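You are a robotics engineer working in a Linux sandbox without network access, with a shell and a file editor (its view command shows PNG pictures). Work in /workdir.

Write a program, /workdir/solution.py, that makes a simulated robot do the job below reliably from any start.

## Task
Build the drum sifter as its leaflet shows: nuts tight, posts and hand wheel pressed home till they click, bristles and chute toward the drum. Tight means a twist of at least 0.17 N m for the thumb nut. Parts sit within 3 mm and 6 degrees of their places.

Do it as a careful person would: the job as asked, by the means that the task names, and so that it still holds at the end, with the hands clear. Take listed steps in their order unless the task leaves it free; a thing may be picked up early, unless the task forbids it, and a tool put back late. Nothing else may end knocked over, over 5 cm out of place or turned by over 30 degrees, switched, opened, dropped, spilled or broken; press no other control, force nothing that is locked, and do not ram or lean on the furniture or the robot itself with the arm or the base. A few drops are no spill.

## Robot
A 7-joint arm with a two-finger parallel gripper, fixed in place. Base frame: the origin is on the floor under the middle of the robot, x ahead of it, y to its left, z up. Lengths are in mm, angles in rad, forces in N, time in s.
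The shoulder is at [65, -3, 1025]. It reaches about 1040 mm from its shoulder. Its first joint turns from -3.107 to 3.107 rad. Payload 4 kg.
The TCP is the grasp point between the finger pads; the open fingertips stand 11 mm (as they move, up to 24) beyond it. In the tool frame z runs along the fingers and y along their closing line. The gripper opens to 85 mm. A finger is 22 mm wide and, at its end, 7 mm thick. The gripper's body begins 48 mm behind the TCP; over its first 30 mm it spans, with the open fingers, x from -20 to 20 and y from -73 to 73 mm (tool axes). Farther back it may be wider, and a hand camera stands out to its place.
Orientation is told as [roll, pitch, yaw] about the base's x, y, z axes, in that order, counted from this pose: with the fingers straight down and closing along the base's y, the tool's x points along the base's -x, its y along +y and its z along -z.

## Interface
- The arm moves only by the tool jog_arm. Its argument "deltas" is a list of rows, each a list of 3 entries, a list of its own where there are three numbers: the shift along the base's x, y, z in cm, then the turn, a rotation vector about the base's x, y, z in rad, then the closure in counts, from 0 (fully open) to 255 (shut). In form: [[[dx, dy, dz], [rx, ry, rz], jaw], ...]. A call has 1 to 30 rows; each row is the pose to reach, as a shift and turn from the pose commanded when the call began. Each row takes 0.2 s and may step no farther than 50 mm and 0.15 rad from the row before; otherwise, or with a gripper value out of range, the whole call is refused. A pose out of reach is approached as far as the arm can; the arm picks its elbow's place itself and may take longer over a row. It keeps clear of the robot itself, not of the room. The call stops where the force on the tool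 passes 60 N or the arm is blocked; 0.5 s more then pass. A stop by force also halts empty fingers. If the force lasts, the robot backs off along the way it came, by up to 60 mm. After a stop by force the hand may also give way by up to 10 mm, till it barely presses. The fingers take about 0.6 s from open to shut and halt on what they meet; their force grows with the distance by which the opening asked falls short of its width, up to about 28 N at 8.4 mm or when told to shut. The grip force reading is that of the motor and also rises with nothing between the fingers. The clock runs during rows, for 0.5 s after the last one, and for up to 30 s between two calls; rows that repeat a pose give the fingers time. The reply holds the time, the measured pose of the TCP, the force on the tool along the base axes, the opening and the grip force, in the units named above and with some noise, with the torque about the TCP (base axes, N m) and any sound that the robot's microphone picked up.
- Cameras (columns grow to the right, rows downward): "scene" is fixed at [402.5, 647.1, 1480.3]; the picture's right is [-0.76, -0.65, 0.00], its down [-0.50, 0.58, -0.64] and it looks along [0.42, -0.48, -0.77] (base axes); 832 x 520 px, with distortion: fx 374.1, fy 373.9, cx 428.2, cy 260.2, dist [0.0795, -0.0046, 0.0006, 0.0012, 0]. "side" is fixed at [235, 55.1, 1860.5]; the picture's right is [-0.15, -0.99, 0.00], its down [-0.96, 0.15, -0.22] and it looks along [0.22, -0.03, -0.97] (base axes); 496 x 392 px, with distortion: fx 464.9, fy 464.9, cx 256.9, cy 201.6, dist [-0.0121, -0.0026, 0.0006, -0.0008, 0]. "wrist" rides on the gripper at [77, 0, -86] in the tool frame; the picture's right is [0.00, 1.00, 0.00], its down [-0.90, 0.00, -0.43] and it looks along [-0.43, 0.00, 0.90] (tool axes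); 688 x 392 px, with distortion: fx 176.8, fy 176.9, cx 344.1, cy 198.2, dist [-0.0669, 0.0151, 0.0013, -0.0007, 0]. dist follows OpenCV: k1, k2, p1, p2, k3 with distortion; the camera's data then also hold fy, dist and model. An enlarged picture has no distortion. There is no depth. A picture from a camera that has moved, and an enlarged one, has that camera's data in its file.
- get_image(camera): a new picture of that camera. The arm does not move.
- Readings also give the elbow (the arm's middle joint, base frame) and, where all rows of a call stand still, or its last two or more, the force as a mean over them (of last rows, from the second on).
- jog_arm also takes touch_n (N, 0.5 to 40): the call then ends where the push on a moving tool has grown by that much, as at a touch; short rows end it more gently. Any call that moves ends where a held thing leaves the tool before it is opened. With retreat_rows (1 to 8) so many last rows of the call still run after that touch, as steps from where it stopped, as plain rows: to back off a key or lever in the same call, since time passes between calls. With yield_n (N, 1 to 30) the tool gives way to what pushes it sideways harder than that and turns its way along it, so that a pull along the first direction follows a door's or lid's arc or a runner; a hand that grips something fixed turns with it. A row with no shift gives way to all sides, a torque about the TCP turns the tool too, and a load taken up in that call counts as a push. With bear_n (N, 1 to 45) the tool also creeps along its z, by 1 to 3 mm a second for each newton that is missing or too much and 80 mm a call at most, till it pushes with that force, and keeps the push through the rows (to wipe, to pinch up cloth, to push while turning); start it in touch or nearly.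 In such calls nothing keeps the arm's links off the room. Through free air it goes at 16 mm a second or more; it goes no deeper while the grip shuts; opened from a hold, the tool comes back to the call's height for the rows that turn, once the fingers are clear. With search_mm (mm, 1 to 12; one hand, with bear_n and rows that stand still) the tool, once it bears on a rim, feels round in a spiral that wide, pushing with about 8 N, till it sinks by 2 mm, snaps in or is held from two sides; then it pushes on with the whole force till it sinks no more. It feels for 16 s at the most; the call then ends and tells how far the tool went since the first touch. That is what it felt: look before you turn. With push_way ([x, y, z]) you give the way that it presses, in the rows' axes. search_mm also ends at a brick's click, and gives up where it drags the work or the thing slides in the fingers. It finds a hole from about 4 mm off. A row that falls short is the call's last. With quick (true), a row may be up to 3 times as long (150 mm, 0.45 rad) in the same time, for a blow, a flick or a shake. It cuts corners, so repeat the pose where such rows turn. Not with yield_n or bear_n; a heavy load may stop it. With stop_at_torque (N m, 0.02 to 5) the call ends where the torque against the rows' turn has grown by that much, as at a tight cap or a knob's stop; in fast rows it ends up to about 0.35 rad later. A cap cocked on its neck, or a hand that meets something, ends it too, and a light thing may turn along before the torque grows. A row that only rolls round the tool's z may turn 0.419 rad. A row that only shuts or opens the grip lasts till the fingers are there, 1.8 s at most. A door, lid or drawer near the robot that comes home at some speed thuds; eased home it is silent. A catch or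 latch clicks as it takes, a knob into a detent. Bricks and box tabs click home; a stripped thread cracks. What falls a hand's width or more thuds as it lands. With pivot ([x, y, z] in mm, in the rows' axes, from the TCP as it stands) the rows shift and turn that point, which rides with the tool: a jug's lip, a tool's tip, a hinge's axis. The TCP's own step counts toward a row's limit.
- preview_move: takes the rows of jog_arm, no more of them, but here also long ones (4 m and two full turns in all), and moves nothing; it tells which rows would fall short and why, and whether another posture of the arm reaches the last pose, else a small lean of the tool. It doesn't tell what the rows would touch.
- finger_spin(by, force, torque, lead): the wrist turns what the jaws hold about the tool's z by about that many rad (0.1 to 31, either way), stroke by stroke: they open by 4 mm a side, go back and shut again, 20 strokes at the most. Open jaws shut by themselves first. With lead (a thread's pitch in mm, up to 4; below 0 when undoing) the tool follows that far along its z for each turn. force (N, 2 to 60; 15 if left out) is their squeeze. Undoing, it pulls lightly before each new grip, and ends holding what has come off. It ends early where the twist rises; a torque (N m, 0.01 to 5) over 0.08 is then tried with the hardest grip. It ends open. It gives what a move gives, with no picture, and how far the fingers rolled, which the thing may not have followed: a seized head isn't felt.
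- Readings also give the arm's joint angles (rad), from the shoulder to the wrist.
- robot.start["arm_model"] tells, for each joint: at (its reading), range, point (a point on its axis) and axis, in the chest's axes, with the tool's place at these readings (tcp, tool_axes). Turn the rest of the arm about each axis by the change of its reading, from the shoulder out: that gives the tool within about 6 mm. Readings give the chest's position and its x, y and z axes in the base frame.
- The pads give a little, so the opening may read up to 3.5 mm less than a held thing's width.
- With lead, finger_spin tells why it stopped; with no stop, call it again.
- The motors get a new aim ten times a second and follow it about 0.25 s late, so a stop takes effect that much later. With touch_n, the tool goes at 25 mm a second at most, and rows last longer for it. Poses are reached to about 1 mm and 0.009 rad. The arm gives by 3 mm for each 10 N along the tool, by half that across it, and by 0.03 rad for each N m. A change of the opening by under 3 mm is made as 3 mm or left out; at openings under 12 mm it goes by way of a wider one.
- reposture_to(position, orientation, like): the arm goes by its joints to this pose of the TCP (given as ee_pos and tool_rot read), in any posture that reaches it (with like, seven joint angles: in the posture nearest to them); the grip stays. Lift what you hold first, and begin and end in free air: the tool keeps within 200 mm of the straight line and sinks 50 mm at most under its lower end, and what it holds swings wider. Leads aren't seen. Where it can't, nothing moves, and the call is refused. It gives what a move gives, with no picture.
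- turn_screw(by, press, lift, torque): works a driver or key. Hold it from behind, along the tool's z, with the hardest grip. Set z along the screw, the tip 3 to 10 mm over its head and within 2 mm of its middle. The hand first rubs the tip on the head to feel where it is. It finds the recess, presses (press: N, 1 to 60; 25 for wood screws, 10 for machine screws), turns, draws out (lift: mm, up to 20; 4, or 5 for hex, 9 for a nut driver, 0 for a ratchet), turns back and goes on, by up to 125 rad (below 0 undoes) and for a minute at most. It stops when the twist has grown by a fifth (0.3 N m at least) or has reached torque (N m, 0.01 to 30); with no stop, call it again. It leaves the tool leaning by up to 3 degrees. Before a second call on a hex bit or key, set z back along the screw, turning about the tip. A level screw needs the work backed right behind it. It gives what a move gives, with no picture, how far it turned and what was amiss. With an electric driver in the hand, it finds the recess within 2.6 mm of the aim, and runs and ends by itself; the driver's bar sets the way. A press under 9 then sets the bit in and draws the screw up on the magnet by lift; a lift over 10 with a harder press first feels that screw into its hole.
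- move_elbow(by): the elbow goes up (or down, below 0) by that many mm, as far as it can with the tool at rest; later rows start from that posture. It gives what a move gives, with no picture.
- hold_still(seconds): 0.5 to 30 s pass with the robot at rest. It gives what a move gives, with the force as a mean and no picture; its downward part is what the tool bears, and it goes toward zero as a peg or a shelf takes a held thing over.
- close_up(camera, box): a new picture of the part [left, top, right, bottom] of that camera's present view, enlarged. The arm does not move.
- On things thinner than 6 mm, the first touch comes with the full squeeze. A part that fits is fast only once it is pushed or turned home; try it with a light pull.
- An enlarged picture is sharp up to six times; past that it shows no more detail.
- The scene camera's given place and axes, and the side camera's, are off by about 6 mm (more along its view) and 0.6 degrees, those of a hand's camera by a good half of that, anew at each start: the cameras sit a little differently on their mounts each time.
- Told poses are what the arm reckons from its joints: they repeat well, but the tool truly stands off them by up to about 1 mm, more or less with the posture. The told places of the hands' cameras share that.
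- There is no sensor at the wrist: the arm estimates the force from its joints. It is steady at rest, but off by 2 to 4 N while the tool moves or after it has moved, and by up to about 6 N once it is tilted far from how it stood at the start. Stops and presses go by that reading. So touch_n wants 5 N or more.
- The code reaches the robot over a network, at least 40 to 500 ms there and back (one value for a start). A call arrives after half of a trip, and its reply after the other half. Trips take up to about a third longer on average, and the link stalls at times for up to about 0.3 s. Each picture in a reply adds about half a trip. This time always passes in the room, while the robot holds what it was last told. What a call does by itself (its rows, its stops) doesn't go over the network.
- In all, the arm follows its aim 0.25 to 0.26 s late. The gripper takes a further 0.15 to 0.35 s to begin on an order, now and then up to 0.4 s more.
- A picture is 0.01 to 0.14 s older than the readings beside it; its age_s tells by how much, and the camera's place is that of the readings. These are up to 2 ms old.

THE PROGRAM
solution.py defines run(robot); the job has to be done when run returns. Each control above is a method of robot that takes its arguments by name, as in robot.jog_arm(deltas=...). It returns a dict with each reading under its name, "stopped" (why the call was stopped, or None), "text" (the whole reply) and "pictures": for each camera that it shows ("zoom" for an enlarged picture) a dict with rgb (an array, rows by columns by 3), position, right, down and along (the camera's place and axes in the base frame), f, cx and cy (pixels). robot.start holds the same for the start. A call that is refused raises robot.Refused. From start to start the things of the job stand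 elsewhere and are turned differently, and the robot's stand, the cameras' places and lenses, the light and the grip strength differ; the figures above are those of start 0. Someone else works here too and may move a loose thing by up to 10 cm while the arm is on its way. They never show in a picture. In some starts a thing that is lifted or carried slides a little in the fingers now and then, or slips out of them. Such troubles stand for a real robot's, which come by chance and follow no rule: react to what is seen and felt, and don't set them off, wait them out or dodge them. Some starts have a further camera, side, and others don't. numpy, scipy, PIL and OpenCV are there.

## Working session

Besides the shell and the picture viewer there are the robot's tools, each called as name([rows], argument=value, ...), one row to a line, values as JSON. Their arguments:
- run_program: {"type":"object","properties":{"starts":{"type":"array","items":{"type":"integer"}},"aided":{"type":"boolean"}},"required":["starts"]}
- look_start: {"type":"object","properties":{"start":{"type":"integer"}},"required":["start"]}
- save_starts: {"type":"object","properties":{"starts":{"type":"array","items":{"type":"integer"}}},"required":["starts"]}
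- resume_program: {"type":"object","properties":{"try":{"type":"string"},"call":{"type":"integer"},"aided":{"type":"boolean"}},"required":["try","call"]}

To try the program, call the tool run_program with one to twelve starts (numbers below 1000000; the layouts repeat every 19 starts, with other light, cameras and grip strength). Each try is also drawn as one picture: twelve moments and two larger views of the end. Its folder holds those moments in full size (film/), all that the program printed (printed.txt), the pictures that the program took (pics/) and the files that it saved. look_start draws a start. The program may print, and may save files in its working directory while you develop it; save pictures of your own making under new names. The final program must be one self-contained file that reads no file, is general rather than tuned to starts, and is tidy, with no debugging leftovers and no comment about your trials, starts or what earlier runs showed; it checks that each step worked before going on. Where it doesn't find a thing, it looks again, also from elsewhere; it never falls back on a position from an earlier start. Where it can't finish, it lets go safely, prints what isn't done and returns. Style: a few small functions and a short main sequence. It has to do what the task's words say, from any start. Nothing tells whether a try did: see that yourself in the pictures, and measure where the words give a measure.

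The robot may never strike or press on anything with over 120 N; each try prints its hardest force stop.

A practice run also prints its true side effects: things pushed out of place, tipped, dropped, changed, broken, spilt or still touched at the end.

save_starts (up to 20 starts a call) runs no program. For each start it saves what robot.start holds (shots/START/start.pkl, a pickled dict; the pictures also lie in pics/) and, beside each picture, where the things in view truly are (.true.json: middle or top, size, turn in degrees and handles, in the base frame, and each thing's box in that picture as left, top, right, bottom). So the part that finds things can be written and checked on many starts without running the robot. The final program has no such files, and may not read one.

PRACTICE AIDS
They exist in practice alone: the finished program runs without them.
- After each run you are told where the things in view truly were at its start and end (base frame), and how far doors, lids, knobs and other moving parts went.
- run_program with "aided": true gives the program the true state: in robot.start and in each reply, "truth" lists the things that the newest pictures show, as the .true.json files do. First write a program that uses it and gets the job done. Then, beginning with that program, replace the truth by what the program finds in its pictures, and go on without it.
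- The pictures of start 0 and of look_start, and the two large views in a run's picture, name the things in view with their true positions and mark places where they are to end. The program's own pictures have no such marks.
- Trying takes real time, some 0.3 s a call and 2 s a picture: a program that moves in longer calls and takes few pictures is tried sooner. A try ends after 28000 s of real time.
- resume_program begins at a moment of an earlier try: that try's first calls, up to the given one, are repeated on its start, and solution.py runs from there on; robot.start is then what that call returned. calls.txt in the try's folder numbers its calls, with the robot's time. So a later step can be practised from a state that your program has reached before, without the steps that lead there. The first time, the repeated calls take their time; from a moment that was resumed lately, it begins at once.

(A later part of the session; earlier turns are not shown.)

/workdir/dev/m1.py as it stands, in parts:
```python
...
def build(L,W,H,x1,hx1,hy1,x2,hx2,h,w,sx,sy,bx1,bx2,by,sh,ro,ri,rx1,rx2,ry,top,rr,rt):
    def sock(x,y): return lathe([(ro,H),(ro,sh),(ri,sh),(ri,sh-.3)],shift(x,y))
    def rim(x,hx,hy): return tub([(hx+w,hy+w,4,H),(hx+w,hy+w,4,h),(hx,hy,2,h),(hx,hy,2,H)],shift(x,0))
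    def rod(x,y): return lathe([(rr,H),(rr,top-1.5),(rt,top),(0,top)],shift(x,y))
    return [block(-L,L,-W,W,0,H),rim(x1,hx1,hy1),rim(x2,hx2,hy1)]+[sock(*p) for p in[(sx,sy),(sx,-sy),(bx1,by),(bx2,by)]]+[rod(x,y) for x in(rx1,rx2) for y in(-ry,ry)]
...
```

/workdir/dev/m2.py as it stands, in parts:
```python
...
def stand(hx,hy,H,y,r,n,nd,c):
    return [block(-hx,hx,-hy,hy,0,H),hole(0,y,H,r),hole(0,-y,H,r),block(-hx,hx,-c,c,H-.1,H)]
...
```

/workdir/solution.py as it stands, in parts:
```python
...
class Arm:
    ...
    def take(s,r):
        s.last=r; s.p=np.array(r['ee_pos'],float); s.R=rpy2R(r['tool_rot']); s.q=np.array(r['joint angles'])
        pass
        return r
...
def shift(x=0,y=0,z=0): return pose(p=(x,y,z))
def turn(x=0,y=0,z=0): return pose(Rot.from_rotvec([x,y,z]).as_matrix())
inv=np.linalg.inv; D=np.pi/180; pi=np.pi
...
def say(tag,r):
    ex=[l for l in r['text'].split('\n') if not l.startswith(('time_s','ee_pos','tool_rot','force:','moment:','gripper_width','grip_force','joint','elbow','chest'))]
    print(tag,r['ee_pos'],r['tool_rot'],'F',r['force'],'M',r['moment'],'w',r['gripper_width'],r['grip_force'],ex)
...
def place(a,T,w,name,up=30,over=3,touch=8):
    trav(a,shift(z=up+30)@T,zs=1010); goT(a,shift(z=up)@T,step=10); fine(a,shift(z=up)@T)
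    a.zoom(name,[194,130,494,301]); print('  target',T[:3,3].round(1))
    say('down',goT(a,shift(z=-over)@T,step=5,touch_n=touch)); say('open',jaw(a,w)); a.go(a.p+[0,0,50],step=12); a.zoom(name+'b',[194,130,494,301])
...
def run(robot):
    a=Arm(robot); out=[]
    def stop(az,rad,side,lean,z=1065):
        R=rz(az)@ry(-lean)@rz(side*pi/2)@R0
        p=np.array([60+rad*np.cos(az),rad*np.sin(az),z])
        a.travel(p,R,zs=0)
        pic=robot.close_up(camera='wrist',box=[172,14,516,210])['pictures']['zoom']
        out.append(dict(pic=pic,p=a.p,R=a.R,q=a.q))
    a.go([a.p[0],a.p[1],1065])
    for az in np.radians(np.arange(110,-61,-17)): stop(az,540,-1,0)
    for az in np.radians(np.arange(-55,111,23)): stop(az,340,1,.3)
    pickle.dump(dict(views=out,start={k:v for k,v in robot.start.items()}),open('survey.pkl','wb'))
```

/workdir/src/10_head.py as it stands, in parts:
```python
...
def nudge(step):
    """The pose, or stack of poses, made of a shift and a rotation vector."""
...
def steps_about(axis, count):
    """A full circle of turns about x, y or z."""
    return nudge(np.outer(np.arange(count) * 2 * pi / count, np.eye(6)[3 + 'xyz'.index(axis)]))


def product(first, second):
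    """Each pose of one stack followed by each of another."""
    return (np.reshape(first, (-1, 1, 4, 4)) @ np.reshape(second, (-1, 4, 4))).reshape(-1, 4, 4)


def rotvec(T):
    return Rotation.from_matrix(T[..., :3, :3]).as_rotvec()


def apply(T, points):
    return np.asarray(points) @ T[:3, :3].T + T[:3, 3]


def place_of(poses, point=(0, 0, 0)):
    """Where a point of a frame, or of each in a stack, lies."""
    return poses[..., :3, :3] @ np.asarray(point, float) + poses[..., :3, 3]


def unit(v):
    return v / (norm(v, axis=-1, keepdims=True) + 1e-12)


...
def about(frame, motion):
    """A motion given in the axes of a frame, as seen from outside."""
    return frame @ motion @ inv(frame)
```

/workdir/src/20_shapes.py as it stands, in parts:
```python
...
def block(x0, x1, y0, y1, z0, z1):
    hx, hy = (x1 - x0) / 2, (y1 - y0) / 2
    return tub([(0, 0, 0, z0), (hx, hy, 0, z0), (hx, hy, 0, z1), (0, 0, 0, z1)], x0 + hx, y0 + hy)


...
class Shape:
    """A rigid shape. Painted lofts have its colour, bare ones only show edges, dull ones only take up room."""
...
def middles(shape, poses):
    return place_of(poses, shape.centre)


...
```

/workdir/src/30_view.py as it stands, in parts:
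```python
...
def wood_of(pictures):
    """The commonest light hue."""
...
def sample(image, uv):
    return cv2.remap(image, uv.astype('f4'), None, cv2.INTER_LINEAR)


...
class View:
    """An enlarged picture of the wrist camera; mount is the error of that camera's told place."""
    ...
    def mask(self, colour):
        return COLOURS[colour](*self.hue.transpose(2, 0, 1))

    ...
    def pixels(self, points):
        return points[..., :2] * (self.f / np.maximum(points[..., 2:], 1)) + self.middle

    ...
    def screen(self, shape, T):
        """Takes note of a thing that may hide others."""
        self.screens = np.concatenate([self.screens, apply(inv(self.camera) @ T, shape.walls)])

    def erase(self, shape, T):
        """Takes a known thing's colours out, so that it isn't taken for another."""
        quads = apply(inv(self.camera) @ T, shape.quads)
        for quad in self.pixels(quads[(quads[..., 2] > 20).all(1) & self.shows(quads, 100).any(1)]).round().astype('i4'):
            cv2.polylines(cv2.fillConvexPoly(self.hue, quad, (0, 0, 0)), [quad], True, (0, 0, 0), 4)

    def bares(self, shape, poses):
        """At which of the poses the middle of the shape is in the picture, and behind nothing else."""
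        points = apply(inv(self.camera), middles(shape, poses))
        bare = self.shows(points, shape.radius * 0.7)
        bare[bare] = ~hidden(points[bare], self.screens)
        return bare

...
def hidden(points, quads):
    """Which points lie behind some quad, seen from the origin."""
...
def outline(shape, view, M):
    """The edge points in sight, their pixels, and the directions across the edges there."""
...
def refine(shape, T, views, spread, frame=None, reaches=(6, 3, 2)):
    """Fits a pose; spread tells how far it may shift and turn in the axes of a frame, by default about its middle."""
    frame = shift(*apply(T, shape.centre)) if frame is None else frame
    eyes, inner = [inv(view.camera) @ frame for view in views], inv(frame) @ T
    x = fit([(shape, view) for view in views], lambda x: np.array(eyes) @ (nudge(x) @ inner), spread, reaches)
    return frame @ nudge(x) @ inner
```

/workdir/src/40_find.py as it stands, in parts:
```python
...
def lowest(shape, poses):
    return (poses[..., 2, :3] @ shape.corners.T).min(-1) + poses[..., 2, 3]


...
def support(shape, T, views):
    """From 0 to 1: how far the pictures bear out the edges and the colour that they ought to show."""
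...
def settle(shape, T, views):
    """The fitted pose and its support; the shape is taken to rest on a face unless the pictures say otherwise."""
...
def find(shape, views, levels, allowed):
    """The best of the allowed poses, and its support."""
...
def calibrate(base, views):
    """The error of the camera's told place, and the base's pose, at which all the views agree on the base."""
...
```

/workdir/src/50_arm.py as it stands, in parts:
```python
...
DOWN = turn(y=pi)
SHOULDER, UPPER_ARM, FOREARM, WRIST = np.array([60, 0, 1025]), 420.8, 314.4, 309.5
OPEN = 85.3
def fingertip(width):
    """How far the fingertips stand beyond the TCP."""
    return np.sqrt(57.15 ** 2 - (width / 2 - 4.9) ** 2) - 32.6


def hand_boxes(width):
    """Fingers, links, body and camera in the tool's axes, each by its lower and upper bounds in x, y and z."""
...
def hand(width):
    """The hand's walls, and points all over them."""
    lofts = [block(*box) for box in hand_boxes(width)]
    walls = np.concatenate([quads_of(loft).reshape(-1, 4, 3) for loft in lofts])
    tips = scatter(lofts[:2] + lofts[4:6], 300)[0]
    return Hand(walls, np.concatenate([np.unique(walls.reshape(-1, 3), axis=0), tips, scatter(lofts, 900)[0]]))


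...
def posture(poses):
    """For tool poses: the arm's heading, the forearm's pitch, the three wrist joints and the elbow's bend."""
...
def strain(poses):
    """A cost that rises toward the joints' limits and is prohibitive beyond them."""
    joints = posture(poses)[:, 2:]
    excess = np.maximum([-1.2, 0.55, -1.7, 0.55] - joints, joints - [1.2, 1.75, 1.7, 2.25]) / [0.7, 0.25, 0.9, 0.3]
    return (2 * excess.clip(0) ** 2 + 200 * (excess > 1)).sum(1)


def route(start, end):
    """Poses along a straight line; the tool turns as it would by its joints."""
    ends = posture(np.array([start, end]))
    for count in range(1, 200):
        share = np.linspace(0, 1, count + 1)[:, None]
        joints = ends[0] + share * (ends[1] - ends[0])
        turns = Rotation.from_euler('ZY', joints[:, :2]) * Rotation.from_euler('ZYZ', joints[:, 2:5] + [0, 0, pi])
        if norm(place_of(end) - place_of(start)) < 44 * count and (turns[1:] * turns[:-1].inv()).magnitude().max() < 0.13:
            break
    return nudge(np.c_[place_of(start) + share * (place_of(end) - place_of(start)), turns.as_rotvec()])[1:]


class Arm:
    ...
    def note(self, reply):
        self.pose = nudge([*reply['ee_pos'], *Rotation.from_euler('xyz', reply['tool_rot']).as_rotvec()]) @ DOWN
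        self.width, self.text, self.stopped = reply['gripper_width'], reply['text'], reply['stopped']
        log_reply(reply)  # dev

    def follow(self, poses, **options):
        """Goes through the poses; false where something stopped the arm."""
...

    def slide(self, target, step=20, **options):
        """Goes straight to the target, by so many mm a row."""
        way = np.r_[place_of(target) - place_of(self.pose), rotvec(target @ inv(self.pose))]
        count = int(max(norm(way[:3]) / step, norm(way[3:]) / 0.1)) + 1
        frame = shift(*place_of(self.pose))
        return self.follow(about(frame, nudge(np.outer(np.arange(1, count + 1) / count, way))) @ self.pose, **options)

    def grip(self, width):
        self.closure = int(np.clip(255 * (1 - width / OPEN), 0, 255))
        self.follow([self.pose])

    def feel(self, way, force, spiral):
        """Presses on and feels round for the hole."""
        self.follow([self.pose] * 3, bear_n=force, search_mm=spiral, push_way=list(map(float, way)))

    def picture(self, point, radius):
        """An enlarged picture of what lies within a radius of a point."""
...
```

```bash
cd /workdir; python3 - <<'E'
p='src/50_arm.py'; s=open(p).read()
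old=s[s.index("    def slide("):s.index("    def grip(")]
s=s.replace(old,'''    def slide(self, target, step=20, **options):
        return self.follow(line(self.pose, target, step), **options)

''')
s=s.replace("def route(start",'''def line(start, end, step):
    """Poses straight from start to end, so many mm apart at most."""
    way = np.r_[place_of(end) - place_of(start), rotvec(end @ inv(start))]
    count = int(max(norm(way[:3]) / step, norm(way[3:]) / 0.135)) + 1
    return about(shift(*place_of(start)), nudge(np.outer(np.arange(1, count + 1) / count, way))) @ start


def route(start''')
s=s.replace("turns.as_rotvec()])[1:]","turns.as_rotvec()])").replace("< 44 * count","< 38 * count")
open(p,'w').write(s)
E
cat > src/60_bench.py <<'E'


# ---------------------------------------------------------------- what is on the table

class Relief:
    """The heights of things as seen from above, in cells of 2 mm, and the same with ever wider margins."""
    CORNER, SIZE = np.array([-500, -900]), (1100, 850)

    def __init__(self, things, table, clutter):
        quads = np.concatenate([apply(T, shape.quads) for shape, T in things])
        quads = quads[np.argsort(quads[..., 2].max(1))]
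        heights = np.full(self.SIZE, table, 'f4')
        for cells, top in zip(self.cells(quads), quads[..., 2].max(1)):
            cv2.fillConvexPoly(heights, cells, max(float(top), table))
        self.maps = [cv2.dilate(heights, cv2.getStructuringElement(cv2.MORPH_ELLIPSE, (n, n))) for n in (1, 3, 7, 11)]
        self.clutter = table + clutter
        self.wide = cv2.dilate(np.maximum(heights, self.clutter), np.ones((19, 19)))

    @classmethod
    def cells(cls, points):
        return np.clip((points[..., :2] - cls.CORNER) / 2 + 0.5, 0, np.array(cls.SIZE[::-1]) - 1).astype('i4')

    def depths(self, poses, points, maps):
        """For each map and pose: how far the deepest of the points lies under the heights."""
        points = (poses[:, :3].astype('f4') @ np.c_[points, np.ones(len(points))].T.astype('f4')).transpose(0, 2, 1)
        cells = self.cells(points)
        index = cells[..., 1] * self.SIZE[1] + cells[..., 0]
        return np.array([(heights.take(index) - points[..., 2]).max(1) for heights in maps])

    def crowding(self, poses, points):
        """A cost for coming near things, prohibitive for touching them."""
        *depths, clutter = self.depths(poses, points, self.maps + [self.clutter])
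        return [100, 8, 3, 1] @ np.clip((np.array(depths) + [[0.7], [1.5], [2.5], [4]]) / 1.5, 0, 1) + clutter.clip(0, 40) / 2


def carve(views, table):
    """Heights of unknown things: of places where no view looks through to plain wood."""
    rows, columns = np.mgrid[:Relief.SIZE[0]:2, :Relief.SIZE[1]:2]
    ground = np.dstack([columns * 2 + Relief.CORNER[0], rows * 2 + Relief.CORNER[1], np.full(rows.shape, table)])
    levels = np.arange(6, 70, 4)
    votes = np.zeros((len(levels), *rows.shape), 'f4')
    for view in views:
        busy = cv2.dilate((~view.mask('wood') | (norm(view.ridges, axis=2) > 0.3)).astype('f4'), np.ones((5, 5)))
        ballot = np.where(view.hue.any(2), 4 * busy - 3, 0).astype('f4')
        points, up = apply(inv(view.camera), ground).astype('f4'), view.camera[2, :3].astype('f4')
        for vote, level in zip(votes, levels):
            vote += sample(ballot, view.pixels(points + float(level) * up))
    heights = ((votes > 1.5) * levels[:, None, None]).max(0).astype('f4')
    return cv2.resize(heights, Relief.SIZE[::-1], interpolation=cv2.INTER_NEAREST)


class Thing:
    def __init__(self, shape, pose=None):
        self.shape, self.pose, self.doubts = shape, pose, []

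    @property
    def middle(self):
        return middles(self.shape, self.pose)


WALL = Shape('white', [block(-900, 900, 350, 400, 0, 700)])
GAZES = product(steps_about('z', 16), [turn(x=a) @ turn(y=b) @ DOWN for a in (-0.5, 0, 0.5) for b in np.arange(-2, 3) / 4])


class Bench:
    """Knows where things are, looks for them, and takes the arm between them."""

    def __init__(self, arm):
        self.arm, self.mount, self.table, self.wood = arm, np.eye(4), None, None
        self.base, self.leaflet, self.parts = Thing(BASE), Thing(LEAFLET), []
        self.clutter = np.full(Relief.SIZE, 170, 'f4')
        self.held, self.hold = None, None

    def things(self, *but):
        return [thing for thing in [self.base, self.leaflet, *self.parts] if thing.pose is not None and thing not in but]

    def relief(self, but=None):
        things = [(thing.shape, thing.pose) for thing in self.things(but, self.held)]
        return Relief(things + [(WALL, self.base.pose)], self.table, self.clutter)

    def awkward(self, poses):
        """Strain, and a ban on taking the wrist near the wall and its rail."""
        return strain(poses) + 200 * (place_of(inv(self.base.pose) @ poses, (0, 0, -WRIST))[:, 1] > 210)

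    def bulk(self):
        """Points on the hand and on what it holds, in the tool's axes."""
        load = [apply(self.hold, self.held.shape.cloud[::4])] if self.held else []
        return np.concatenate([hand(round(self.arm.width)).cloud, *load])

    def travel(self, target):
        """Goes over everything to the target, coming down on it from above."""
        path = route(self.arm.pose, target)
        relief, heights = self.relief(), path[:, 2, 3].copy()
        needed = heights + relief.depths(path, self.bulk(), [relief.wide])[0] + 18
        apart = abs(np.arange(len(path))[:, None] - np.arange(len(path)))
        path[:, 2, 3] = np.maximum(heights, (needed - 28 * (apart - 1).clip(0)).max(1))
        stops = [self.arm.pose, *path, target]
        return self.arm.follow(np.concatenate([line(a, b, 48) for a, b in zip(stops, stops[1:])] + [[target]]))

    def view(self, picture, subject, tool=None):
        """A view in which all known things but the subject hide what is behind them."""
        view = View(picture, self.mount, self.wood)
        if tool is not None:
            view.screen(hand(round(self.arm.width)), tool)
        for thing in self.things(subject):
            view.screen(thing.shape, thing.pose)
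            if thing is self.leaflet or thing.shape.colour == subject.shape.colour:
                view.erase(thing.shape, thing.pose)
        return view

    def glance(self, subject, point, radius):
        if self.held:
            self.held.pose = self.arm.pose @ self.hold
        return self.view(self.arm.picture(point, radius), subject, self.arm.pose)

    def circle(self, subject, count, distance, radius):
        """Views of a thing from several sides."""
        point, eye, relief = subject.middle, place_of(self.arm.camera), self.relief()
        rays = np.array([[-np.sin(a), 0, np.cos(a)] for a in (-0.1, 0.3)])
        poses = shift(*point) @ product(GAZES, [shift(*-eye - distance * k * ray) for ray in rays for k in (1, 1.3, 1.7)])
        poses = poses[self.awkward(poses) < 100]
        sights = place_of(poses, eye) - point
        hiders = np.concatenate([apply(thing.pose, thing.shape.walls) for thing in self.things(subject, self.held)])
        blocked = [hidden(point - spot[None], hiders - spot)[0] for spot in point + sights]
        costs = (strain(poses) + 5 * norm(sights, axis=1) / distance + 12 * np.array(blocked) + 2 * poses[:, 2, 2]
                 + 30 * (0.75 - unit(sights)[:, 2]).clip(0) + 100 * (relief.depths(poses, self.bulk(), [relief.wide])[0] > -20))
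        views = []
        for _ in range(count):
            best = np.argmin(costs + 0.5 * abs(posture(poses) - posture(self.arm.pose[None])).sum(1))
            self.travel(poses[best])
            views.append(self.glance(subject, point, radius))
            costs += 10 * np.exp((unit(sights) @ unit(sights[best]) - 1) / 0.12)
        return views

    def sweep(self):
        """Pictures from two arcs high over the table."""
        arcs = [(a, 340, -0.3, pi / 2) for a in range(110, -56, -22)] + [(a, 560, 0, -pi / 2) for a in range(-55, 111, 11)]
        self.arm.slide(shift(z=1065 - self.arm.pose[2, 3]) @ self.arm.pose, 45)
        pictures = []
        for heading, reach, lean, side in arcs:
            pose = shift(*SHOULDER) @ turn(z=np.radians(heading)) @ shift(reach, 0, 40) @ turn(y=lean) @ turn(z=side) @ DOWN
            self.arm.follow(route(self.arm.pose, pose)[1:])
            pictures.append(self.arm.robot.close_up(camera='wrist', box=[172, 14, 516, 210])['pictures']['zoom'])
        return pictures

    def find_base(self, pictures):
        """Finds the base and the leaflet behind it, and learns from the base how the camera sits."""
        self.wood = wood_of(pictures)
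        views = [View(picture, np.eye(4), self.wood) for picture in pictures]
        base, score = find(BASE, views, np.arange(690, 800, 10), lambda poses: poses[:, 2, 2] > 0)
        if score < 0.2:
            return False
        views = [view for view in views if view.bares(BASE, base[None])[0]]
        self.mount, self.base.pose = calibrate(base, views)
        self.table = self.base.pose[2, 3]
        self.leaflet.pose = find(LEAFLET, [self.view(picture, self.leaflet) for picture in pictures], [self.table + 3],
                                 lambda poses: (norm(place_of(poses) - place_of(base), axis=1) < 400)
                                 & (poses[:, :3, 1] @ base[:3, 1] > 0.95))[0]
        log('coarse', self.mount, self.base.pose)  # dev
        close = self.circle(self.base, 6, 230, 150)
        self.mount, self.base.pose = calibrate(self.base.pose, close + views[::3])
        self.table = self.base.pose[2, 3]
        log('fine', self.mount, self.base.pose); keep('calib', close + views)  # dev
        return True

    def seek(self, thing, views, reach=None):
        """Looks for a thing within reach of where it was, or all over the table."""
        others = [other.middle for other in self.things(thing) if other.shape is thing.shape] + thing.doubts
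        levels = self.table + np.array([0, 9] if thing.shape.tips else [0])
        if reach and thing.shape.tips:
            levels = [*levels, self.table + PLATE, lowest(thing.shape, thing.pose)]

        def allowed(poses):
            points = middles(thing.shape, poses)
            near = norm(points - thing.middle, axis=1) < reach if reach else (
                abs(apply(inv(self.base.pose), points)[:, :2]) < [620, 340]).all(1)
            return np.all([near] + [norm(points - other, axis=1) > 16 for other in others], 0)
        found = [find(thing.shape, views, levels, allowed)]
        if reach:
            found.append(settle(thing.shape, thing.pose, views))
        log_found(thing, found, views, reach)  # dev
        return max(found[::-1], key=lambda f: f[1])

    def find_parts(self, pictures, parts):
        """Finds the parts one after the other; what is left in the pictures is clutter."""
        views = [View(picture, self.mount, self.wood) for picture in pictures]
        views = [view for view in views if view.mask('wood').mean() > 0.15]
        for thing in self.things(*parts) + parts:
            if thing in parts:
                thing.pose = self.seek(thing, views)[0]
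            for view in views if thing.pose is not None else []:
                view.screen(thing.shape, thing.pose)
                view.erase(thing.shape, thing.pose)
        self.clutter = carve(views, self.table)

    def locate(self, thing):
        """Measures a thing from close by; where it isn't there, looks round from higher up, then everywhere."""
        radius = thing.shape.radius
        for scope in ('close', 'wide', 'close', 'all', 'close', 'all', 'close'):
            if scope == 'all' and thing is not self.base:
                thing.doubts += [thing.middle] * (thing.pose is not None)
                self.find_parts(self.sweep(), [thing])
            elif scope == 'wide' and thing.pose is not None:
                pose, score = self.seek(thing, self.circle(thing, 3, 330, 220), 260)
                thing.pose = pose if score > 0.25 else thing.pose
            elif thing.pose is not None:
                pose, score = self.seek(thing, self.circle(thing, 2, max(190, 1.6 * radius), radius + 35), radius + 40)
                if score > 0.33:
                    moved, thing.pose = norm(middles(thing.shape, pose) - thing.middle), pose
                    if moved < 25:
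                        thing.doubts = []
                        return True
        return False
E
cat > src/70_plan.py <<'E'


# ---------------------------------------------------------------- the kit, and ways to take its parts

Grip = namedtuple('Grip', 'tool width cost')
Plan = namedtuple('Plan', 'cost pose grip goal')


def grips(centre, yaw, width, depths, cost=0, lean=np.eye(4)):
    """Tool poses at a part: pads on both sides of centre, the tips so deep past it, at all angles about the pads' axis."""
    frames = product(shift(*centre) @ turn(z=yaw) @ lean @ steps_about('y', 24) @ DOWN, steps_about('z', 2))
    return [Grip(frame @ shift(z=depth - fingertip(width)), width, cost + 2 * k)
            for frame in frames for k, depth in enumerate(depths)]


def wall_grips(half_length):
    return [grip for centre, yaw in [((0, 47.7, 22), 0), ((half_length - 2.3, 0, 22), -pi / 2)]
            for grip in grips(centre, yaw, 3, (10,), lean=turn(x=-0.133))]


def fits_hand(shape, grip):
    """Whether only the pads touch the part."""
    points, boxes = apply(inv(grip.tool), shape.cloud)[:, None], hand_boxes(grip.width + 2)
    return not ((points > boxes[:, ::2]) & (points < boxes[:, 1::2])).all(2).any()


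class Kind:
    """A kind of part: its places on the base, the turns that leave it alike, its grips and its way in."""

    def __init__(self, name, shape, places, twins, grips, entry, way=-UP):
        self.name, self.shape, self.places, self.twins, self.entry, self.way = name, shape, places, twins, entry, way
        self.grips = [grip for grip in grips if fits_hand(shape, grip)]


class Part(Thing):
    def __init__(self, kind, place):
        super().__init__(kind.shape)
        self.kind, self.place, self.fast = kind, place, False


HALVES, ROUND = steps_about('z', 2), steps_about('z', 24)
KIT = [
    Kind('long pan', LONG_PAN, [shift(-36, 0, PLATE)], HALVES, wall_grips(62), 20),
    Kind('short pan', SHORT_PAN, [shift(72, 0, PLATE)], HALVES, wall_grips(30), 20),
    Kind('stand', STAND, [shift(x, 0, PLATE) for x in (120, -120)], HALVES,
         grips((0, 0, 80), pi / 2, 18, (12, 6)) + grips((0, 0, 70), 0, 80, (6, 0, -3), 10), 136),
    Kind('drum', DRUM, [shift(z=112)], steps_about('x', 48), grips((90.5, 0, 0), 0, 8, (13, 9), lean=turn(y=0.1))
         + grips((-90.5, 0, 0), 0, 8, (13, 9), 3, turn(y=-0.1)), 22),
    Kind('keeper', KEEPER, [shift(x, 0, 118) for x in (120, -120)], about(shift(z=6), product(HALVES, RESTS[:2])),
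         grips((0, 0, 6), pi / 2, 18, (2.5, 0, -2)) + grips((0, 0, 6), 0, 80, (2.5, 0, -2), 10), 35),
    Kind('nut', NUT, [shift(x, y, 130) for x, y in RODS], ROUND, grips((0, 0, 10), 0, 22, (5, 2.5, 0.5)), 23),
    Kind('wheel', WHEEL, [shift(141, 0, 112) @ turn(y=pi / 2)], ROUND, grips((0, 0, 16), 0, 46.5, (8, 5, 2)), 31,
         np.array([-1.0, 0, 0])),
    Kind('post', POST, [shift(x, y, PLATE) for x, y in SOCKETS], ROUND,
         grips((0, 0, 110), 0, 14, (20, 12, 4)) + grips((0, 0, 80), 0, 14, (0, -2.5), 10), 28),
    Kind('brush', BRUSH, [shift(0, 68, 157.5)], about(shift(z=9), steps_about('y', 2)),
         grips((0, -13, 9), 0, 44, (5.5, 3, 0)), 22),
    Kind('hopper', HOPPER, [shift(-108, 0, 167.5)], np.eye(4)[None],
         grips((0, 0, 26), 0, 58, (12, 6)) + grips((0, 0, 26), pi / 2, 56, (12, 6)), 22)]


def reach_costs(bench, relief, poses, grips, gap, rise):
    """The cost of taking each grip at the best of the part's poses, and the index of that pose."""
    tools = product(poses, [grip.tool for grip in grips])
    widths = np.tile([grip.width for grip in grips], len(poses))
    lean = np.arccos(-tools[:, 2, 2].clip(-1, 1))
    costs = 8 * lean ** 2 + 200 * (lean > 1.07)
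    for measure in (bench.awkward, lambda T: bench.awkward(shift(z=rise) @ T)):
        if (costs < 200).any():
            costs[costs < 200] += measure(tools[costs < 200]) / 2
    for width in set(widths[costs < 100]):
        chosen = (widths == width) & (costs < 100)
        points = np.concatenate([hand(min(width + 2 * gap, OPEN)).cloud, hand(width).cloud[:400]])
        costs[chosen] += relief.crowding(tools[chosen], points)
    costs = costs.reshape(len(poses), -1)
    return costs.min(0), costs.argmin(0)


def plan(bench, part, goals, grips):
    """The best grip to take the part from where it is to one of the goals."""
    relief, poses = bench.relief(part), part.pose @ part.kind.twins
    taking, pose = reach_costs(bench, relief, poses, grips, 6, 90)
    leaving, goal = reach_costs(bench, relief, goals, grips, 3.5, part.kind.entry)
    costs = taking + leaving + [grip.cost for grip in grips]
    best = costs.argmin()
    return Plan(costs[best], poses[pose[best]], grips[best], goals[goal[best]])


def plan_fitting(bench, part):
    """Nuts are turned about the tool's axis, and the wide grip would catch a keeper's stand."""
    suits = {NUT: lambda grip: grip.tool[2, 2] < -0.99, KEEPER: lambda grip: grip.width < 40}.get(part.shape, bool)
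    return plan(bench, part, bench.base.pose @ part.place @ part.kind.twins, list(filter(suits, part.kind.grips)))


def plan_parking(bench, part, spot):
    """To a clear spot on the table, as upright as it can be set down."""
    plans = []
    for rest in RESTS:
        rest = shift(*spot[:2], bench.table - lowest(part.shape, rest)) @ shift(*-middles(part.shape, rest)[:2]) @ rest
        found = plan(bench, part, about(shift(*spot), ROUND) @ rest, part.kind.grips)
        plans.append(found._replace(cost=found.cost + 35 * (1 - (rest @ part.kind.twins)[:, 2, 2].max())))
    return min(plans, key=lambda found: found.cost)
E
cat > src/80_job.py <<'E'


# ---------------------------------------------------------------- the job

def offset(bench, part):
    """How far the part is from its place: across its way in, short along it, and by angle."""
    poses = inv(bench.base.pose) @ part.pose @ part.kind.twins
    axis = {NUT: 2, POST: 2, WHEEL: 2, DRUM: 0}.get(part.shape)
    angles = norm(rotvec(inv(part.place) @ poses), axis=1) if axis is None else np.arccos(
        (poses[:, :3, axis] @ part.place[:3, axis]).clip(-1, 1))
    error = middles(part.shape, part.place) - middles(part.shape, poses[angles.argmin()])
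    short = error @ part.kind.way
    return norm(error - short * part.kind.way), short, angles.min()


def seated(bench, part):
    across, short, angle = offset(bench, part)
    log('offset', part.kind.name, across, short, angle, part.fast)  # dev
    return np.hypot(across, short) < 3 and angle < 0.1 and (part.fast or part.shape not in FASTENED)


def holding(bench, width):
    return abs(bench.arm.width - width + 1) < 4 and bench.arm.width > 1.5


def pick(bench, part, move):
    """Checks from right above that the part is still there, and grips it."""
    arm, shape = bench.arm, part.shape
    arm.grip(move.grip.width + 12)
    bench.travel(shift(z=60) @ move.pose @ move.grip.tool @ shift(z=-25))
    view = bench.glance(part, part.middle, shape.radius + 35)
    pose = refine(shape, move.pose, [view], [1.5, 1.5, 0.3, 0, 0, 1 / shape.radius], reaches=(8, 4, 2))
    log_found(part, [(pose, support(shape, pose, [view]))], [view], 'hover')  # dev
    if support(shape, pose, [view]) < 0.28:
        return False
    part.pose, tool = pose, pose @ move.grip.tool
    if arm.slide(tool @ shift(z=-25), 15, touch_n=10) and arm.slide(tool, 5, touch_n=8):
        arm.grip(0)
        if holding(bench, move.grip.width):
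            bench.held, bench.hold = part, shift(y=-place_of(inv(arm.pose) @ tool)[1]) @ inv(arm.pose) @ pose
            return True
    release(bench, move.grip.width + 5)
    return False


def release(bench, width):
    """Opens a little and backs off."""
    arm = bench.arm
    if bench.held:
        bench.held.pose, bench.held = arm.pose @ bench.hold, None
    arm.grip(width + 7)
    arm.follow([*line(arm.pose, arm.pose @ shift(z=-30), 10), shift(z=20) @ arm.pose @ shift(z=-30)])


def measure_hold(bench, view, width):
    """How the held part sits between the pads; it may have slid or swung."""
    part, tool = bench.held, bench.arm.pose
    pads = tool @ shift(z=fingertip(width) - 8)
    tries = [(refine(part.shape, part.pose, [view], [1.5, 0.5, 1, 0.01, 0.015, 0.01], pads, (8, 4, 2)), 1)]
    for step in product([shift(z=z) for z in (0, 6, 12)], [turn(y=a) for a in (-0.15, 0, 0.15)]):
        start = about(pads, step) @ part.pose
        tries.append((refine(part.shape, start, [view], [3, 0.7, 4, 0.03, 0.1, 0.03], pads, (14, 8, 4, 2)), 0.92))
    scores = [weight * support(part.shape, pose, [view]) for pose, weight in tries]
    log_hold(bench, tries, scores, view)  # dev
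    if max(scores) > 0.2:
        bench.hold = inv(tool) @ tries[np.argmax(scores)][0]


def track_base(bench, view):
    """Follows the base, and all that is on it, where it has been pushed a little."""
    base = refine(BASE, bench.base.pose, [view], [2, 2, 0, 0, 0, 0.008], bench.base.pose, (10, 6, 3, 2))
    log_found(bench.base, [(base, support(BASE, base, [view]))], [view], 'track')  # dev
    for part in bench.parts:
        if part.pose is not None and part is not bench.held and offset(bench, part)[0] < 6:
            part.pose = base @ inv(bench.base.pose) @ part.pose
    bench.base.pose = base


def align(bench, goal, width):
    """Brings the held part before its place, by a picture of both; goal is in the base's axes. Returns the tool's target."""
    arm, part = bench.arm, bench.held
    back = shift(*-bench.base.pose[:3, :3] @ part.kind.way * part.kind.entry)
    for attempt in range(3):
        target = bench.base.pose @ goal @ inv(bench.hold)
        arm.slide(back @ target, 5) if attempt else bench.travel(back @ target)
        if not holding(bench, width):
            return None
        point = (place_of(arm.pose) + middles(part.shape, bench.base.pose @ goal)) / 2
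        track_base(bench, bench.glance(bench.base, point, 200))
        measure_hold(bench, bench.glance(part, middles(part.shape, arm.pose @ bench.hold), part.shape.radius + 15), width)
        change = inv(target) @ bench.base.pose @ goal @ inv(bench.hold)
        log('change', change)  # dev
        if norm(place_of(change)) < 2.5 and norm(rotvec(change)) < 0.04:
            break
    arm.slide(back @ target @ change, 5)
    return target @ change


def advance(arm, target, way, force, step=2.5):
    """Goes on along the way till it touches; tells how far short of the target it is."""
    arm.slide(shift(*way * 4) @ target, step, touch_n=force)
    return (place_of(target) - place_of(arm.pose)) @ way


def lay(bench, part, target, way):
    """Lowers the part; where it catches, feels for the way on."""
    arm = bench.arm
    for _ in range(3):
        if advance(arm, target, way, 7) < 2.5:
            return True
        arm.feel(way, 9, 3)
        target = shift(*way * ((place_of(target) - place_of(arm.pose)) @ way)) @ arm.pose
    return advance(arm, target, way, 7) < 2.5


def click(bench, part, target, way):
    """Presses the part home till it clicks."""
    for force in (8, 12, 16):
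        short = advance(bench.arm, target, way, force, 2)
        part.fast = part.fast or 'snap' in bench.arm.text or 'click' in bench.arm.text
        if part.fast or short > 10:
            break
    return part.fast


def screw(bench, part, target, way):
    """Sets the nut on its thread and spins it tight."""
    arm = bench.arm
    if advance(arm, target, way, 5, 1.5) > 14:
        return False
    for _ in range(4):
        arm.note(arm.robot.finger_spin(by=21, force=20, torque=0.25, lead=1.5))
        if 'twist' in arm.text:
            part.fast = True
            break
    bench.held, part.pose = None, bench.base.pose @ part.place
    return True


FASTENED = {NUT: screw, WHEEL: click, POST: click}


def fit_in(bench, part, move, started):
    """Puts the held part in its place; started tells that it is already part of the way in."""
    arm, goal, way = bench.arm, inv(bench.base.pose) @ move.goal, bench.base.pose[:3, :3] @ part.kind.way
    for attempt in range(3):
        if started and not attempt:
            target = shift(*way * offset(bench, part)[1]) @ arm.pose
        else:
            arm.slide(shift(*-way * part.kind.entry) @ target, 5, touch_n=8) if attempt else None
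            target = align(bench, goal, move.grip.width)
        if target is None:
            return False
        if FASTENED.get(part.shape, lay)(bench, part, target, way):
            return True
    arm.slide(shift(*-way * part.kind.entry) @ target, 5, touch_n=8)
    return False


def park(bench, goal, width):
    """Sets the held part down on the table."""
    bench.travel(shift(z=25) @ goal @ inv(bench.hold))
    if holding(bench, width):
        measure_hold(bench, bench.glance(bench.held, middles(bench.held.shape, bench.arm.pose @ bench.hold), 60), width)
        advance(bench.arm, shift(z=-3) @ goal @ inv(bench.hold), -UP, 5, 1.5)


def install(bench, part, spot):
    """Brings one part to its place, by way of the clear spot where no one grip will do."""
    for _ in range(8):
        if not bench.locate(part):
            return False
        if seated(bench, part):
            return True
        across, short, angle = offset(bench, part)
        started = across < 4 and short < part.kind.entry and angle < 0.2
        move = plan_fitting(bench, part)
        direct = move.cost < 90
        log_plan(part, move)  # dev
        if not direct:
            move = plan_parking(bench, part, spot)
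            log_plan(part, move)  # dev
        if move.cost > 180:
            return False
        if not pick(bench, part, move):
            continue
        if not started:
            bench.arm.slide(shift(z=35) @ bench.arm.pose, 8)
        if not direct:
            park(bench, move.goal, move.grip.width)
        elif not fit_in(bench, part, move, started) and holding(bench, move.grip.width):
            upright = shift(*spot[:2], bench.table - lowest(part.shape, move.goal @ np.diag([1, 1, 1, 0])))
            park(bench, upright @ shift(*-place_of(move.goal)) @ move.goal, move.grip.width)
        if bench.held and not holding(bench, move.grip.width):
            part.pose, bench.held = bench.arm.pose @ bench.hold, None
            part.pose = shift(z=bench.table - lowest(part.shape, part.pose)) @ part.pose
            log('LOST', part.kind.name, part.pose)  # dev
        release(bench, move.grip.width)
    return False


def run(robot):
    bench = Bench(Arm(robot))
    pictures = bench.sweep()
    if not bench.find_base(pictures):
        print('Not done: the base was not found.')
        return
    bench.parts = [Part(kind, place) for kind in KIT for place in kind.places]
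    bench.find_parts(pictures, sorted(bench.parts, key=lambda part: -part.shape.radius * (part.shape is not POST)))
    keep_survey(bench, pictures)  # dev
    spot = bench.parts[0].middle
    for part in bench.parts[:LIMIT]:  # dev
        log('==== PART', part.kind.name, part.place); note_time()  # dev
        if not install(bench, part, spot):
            print(f'Not done: the {part.kind.name} and all after it.')
            break
    bench.arm.slide(shift(z=1050 - bench.arm.pose[2, 3]) @ bench.arm.pose, 40)
    finish_log(bench)  # dev
E
cat > dev/debug.py <<'E'


# ---- development aids
import pickle, time, traceback, re
LIMIT = 99
_L = dict(n=0, t=0, lines=[], t0=time.time(), ims=[], quiet=False)
def _f(a):
    if isinstance(a, np.ndarray) and a.shape == (4, 4):
        return '<%.1f %.1f %.1f | %.3f %.3f %.3f>' % (*a[:3, 3], *rotvec(a))
    if isinstance(a, (float, np.floating)): return '%.3g' % a
    if isinstance(a, np.ndarray): return str(a.round(1).tolist())
    return str(a)
def log(*a):
    with open('log.txt', 'a') as f: f.write('%5.0f ' % _L['t'] + ' '.join(map(_f, a)) + '\n')
def note_time(): log('real', round(time.time() - _L['t0']))
def log_reply(r):
    _L['t'] = r['time_s']; _L['n'] += 1
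    ex = [l for l in r['text'].split('\n') if l and not l.startswith(('time_s', 'ee_pos', 'tool_rot', 'force:', 'moment:', 'gripper_width', 'grip_force', 'joint', 'elbow', 'chest', 'mean force'))]
    who = [f.name for f in traceback.extract_stack()[-7:-2] if f.name not in ('follow', 'run', 'install', 'slide')][-2:]
    log('  .', '/'.join(who), r['ee_pos'], 'F', r['force'], 'w', r['gripper_width'], ' '.join(ex).replace('; the commanded pose is now the measured one', '')[:230] if _L['n'] > 1 else '')
def _draw(v, pairs, tag):
    im = np.ascontiguousarray(v.rgb[:, :, ::-1])
    for (sh, T), col in zip(pairs, [(0, 255, 0), (0, 0, 255), (255, 0, 255)]):
        if T is None: continue
        for u in outline(sh, v, inv(v.camera) @ T)[1]: cv2.circle(im, tuple(np.round(u * 16).astype(int)), 9, col, -1, cv2.LINE_AA, 4)
    k = len(_L['ims']); _L['ims'].append(k)
    cv2.putText(im, f'{k} {tag}', (3, 18), 0, .65, (0, 0, 0), 4); cv2.putText(im, f'{k} {tag}', (3, 18), 0, .65, (255, 255, 255), 1)
    cv2.imwrite('d%03d.jpg' % k, im, [cv2.IMWRITE_JPEG_QUALITY, 88])
    return k
def _name(t): return t.kind.name if hasattr(t, 'kind') else 'base'
def _slim(v): return dict(rgb=v.rgb, f=v.f, middle=v.middle, told=v.told, camera=v.camera, screens=v.screens.astype('f4'))
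def log_found(thing, found, views, reach):
    best = max(found[::-1], key=lambda f: f[1]); ks = []
    if reach:
        ks = [_draw(v, [(thing.shape, best[0])], '%s %s %.2f' % (_name(thing), _f(reach), best[1])) for v in views]
        pickle.dump(dict(name=_name(thing), was=thing.pose, found=found, views=[_slim(v) for v in views]), open('v%03d.pkl' % ks[0], 'wb'))
    d = '' if thing.pose is None or best[0] is None else middles(thing.shape, best[0]) - thing.middle
    log('found', _name(thing), reach, [round(float(f[1]), 2) for f in found], best[0], 'moved', d, 'pics', ks)
def log_hold(bench, tries, scores, view):
    b = int(np.argmax(scores)); tool = bench.arm.pose
    k = _draw(view, [(bench.held.shape, tries[b][0])], 'hold %s %.2f' % (_name(bench.held), scores[b]))
    pickle.dump(dict(name=_name(bench.held), was=bench.held.pose, found=tries, tool=tool, views=[_slim(view)]), open('v%03d.pkl' % k, 'wb'))
    log('hold', b, '%.2f/%.2f' % (scores[0], max(scores[1:])), 'in tool', inv(tool) @ tries[b][0] @ inv(bench.hold), 'pics', k)
def log_plan(part, m):
    a, b = m.pose @ m.grip.tool, m.goal @ m.grip.tool
    log('plan', m.cost, 'w', m.grip.width, 'gc', m.grip.cost, 'lean', np.degrees(np.arccos(-np.clip([a[2, 2], b[2, 2]], -1, 1))), 'q', posture(np.array([a, b]))[:, 2:])
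def keep(name, views): pickle.dump([_slim(v) for v in views], open(name + '.pkl', 'wb'))
def keep_survey(bench, pictures):
    pickle.dump(dict(pictures=pictures, mount=bench.mount, wood=bench.wood, base=bench.base.pose, leaflet=bench.leaflet.pose, clutter=bench.clutter.astype('u1'), camera=bench.arm.camera,
                     parts=[(p.kind.name, p.pose) for p in bench.parts]), open('survey.pkl', 'wb'))
def finish_log(bench): note_time(); print('robot s', round(_L['t']), 'real', round(time.time() - _L['t0']))
E
cat > build.sh <<'E'
#!/bin/bash
# usage: build.sh [extra python appended] ; build.sh final
cd /workdir
if [ "$1" = final ]; then cat src/*.py | grep -v '# dev$' > solution.py; else cat src/*.py dev/debug.py > solution.py; echo "$1" >> solution.py; fi
python3 -c "import time;t=time.time();import solution;print('ok',round(time.time()-t,1),'s',len(open('solution.py').readlines()),'lines')"
E
chmod +x build.sh; sed -i 's/    for part in bench.parts\[:LIMIT\]:  # dev/    del bench.parts[LIMIT:]  # dev\n    for part in bench.parts:/' src/80_job.py
sed -i 's/    del bench.parts\[LIMIT:\]  # dev/    if LIMIT == 0: return  # dev/' src/80_job.py
./build.sh 'LIMIT=0'; python3 -c "
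import solution as s
for k in s.KIT: print(k.name,len(k.grips))"
```

```text
ok 1.7 s 1216 lines
long pan 36
short pan 32
stand 194
drum 16
keeper 288
nut 144
wheel 144
post 206
brush 108
hopper 118
```

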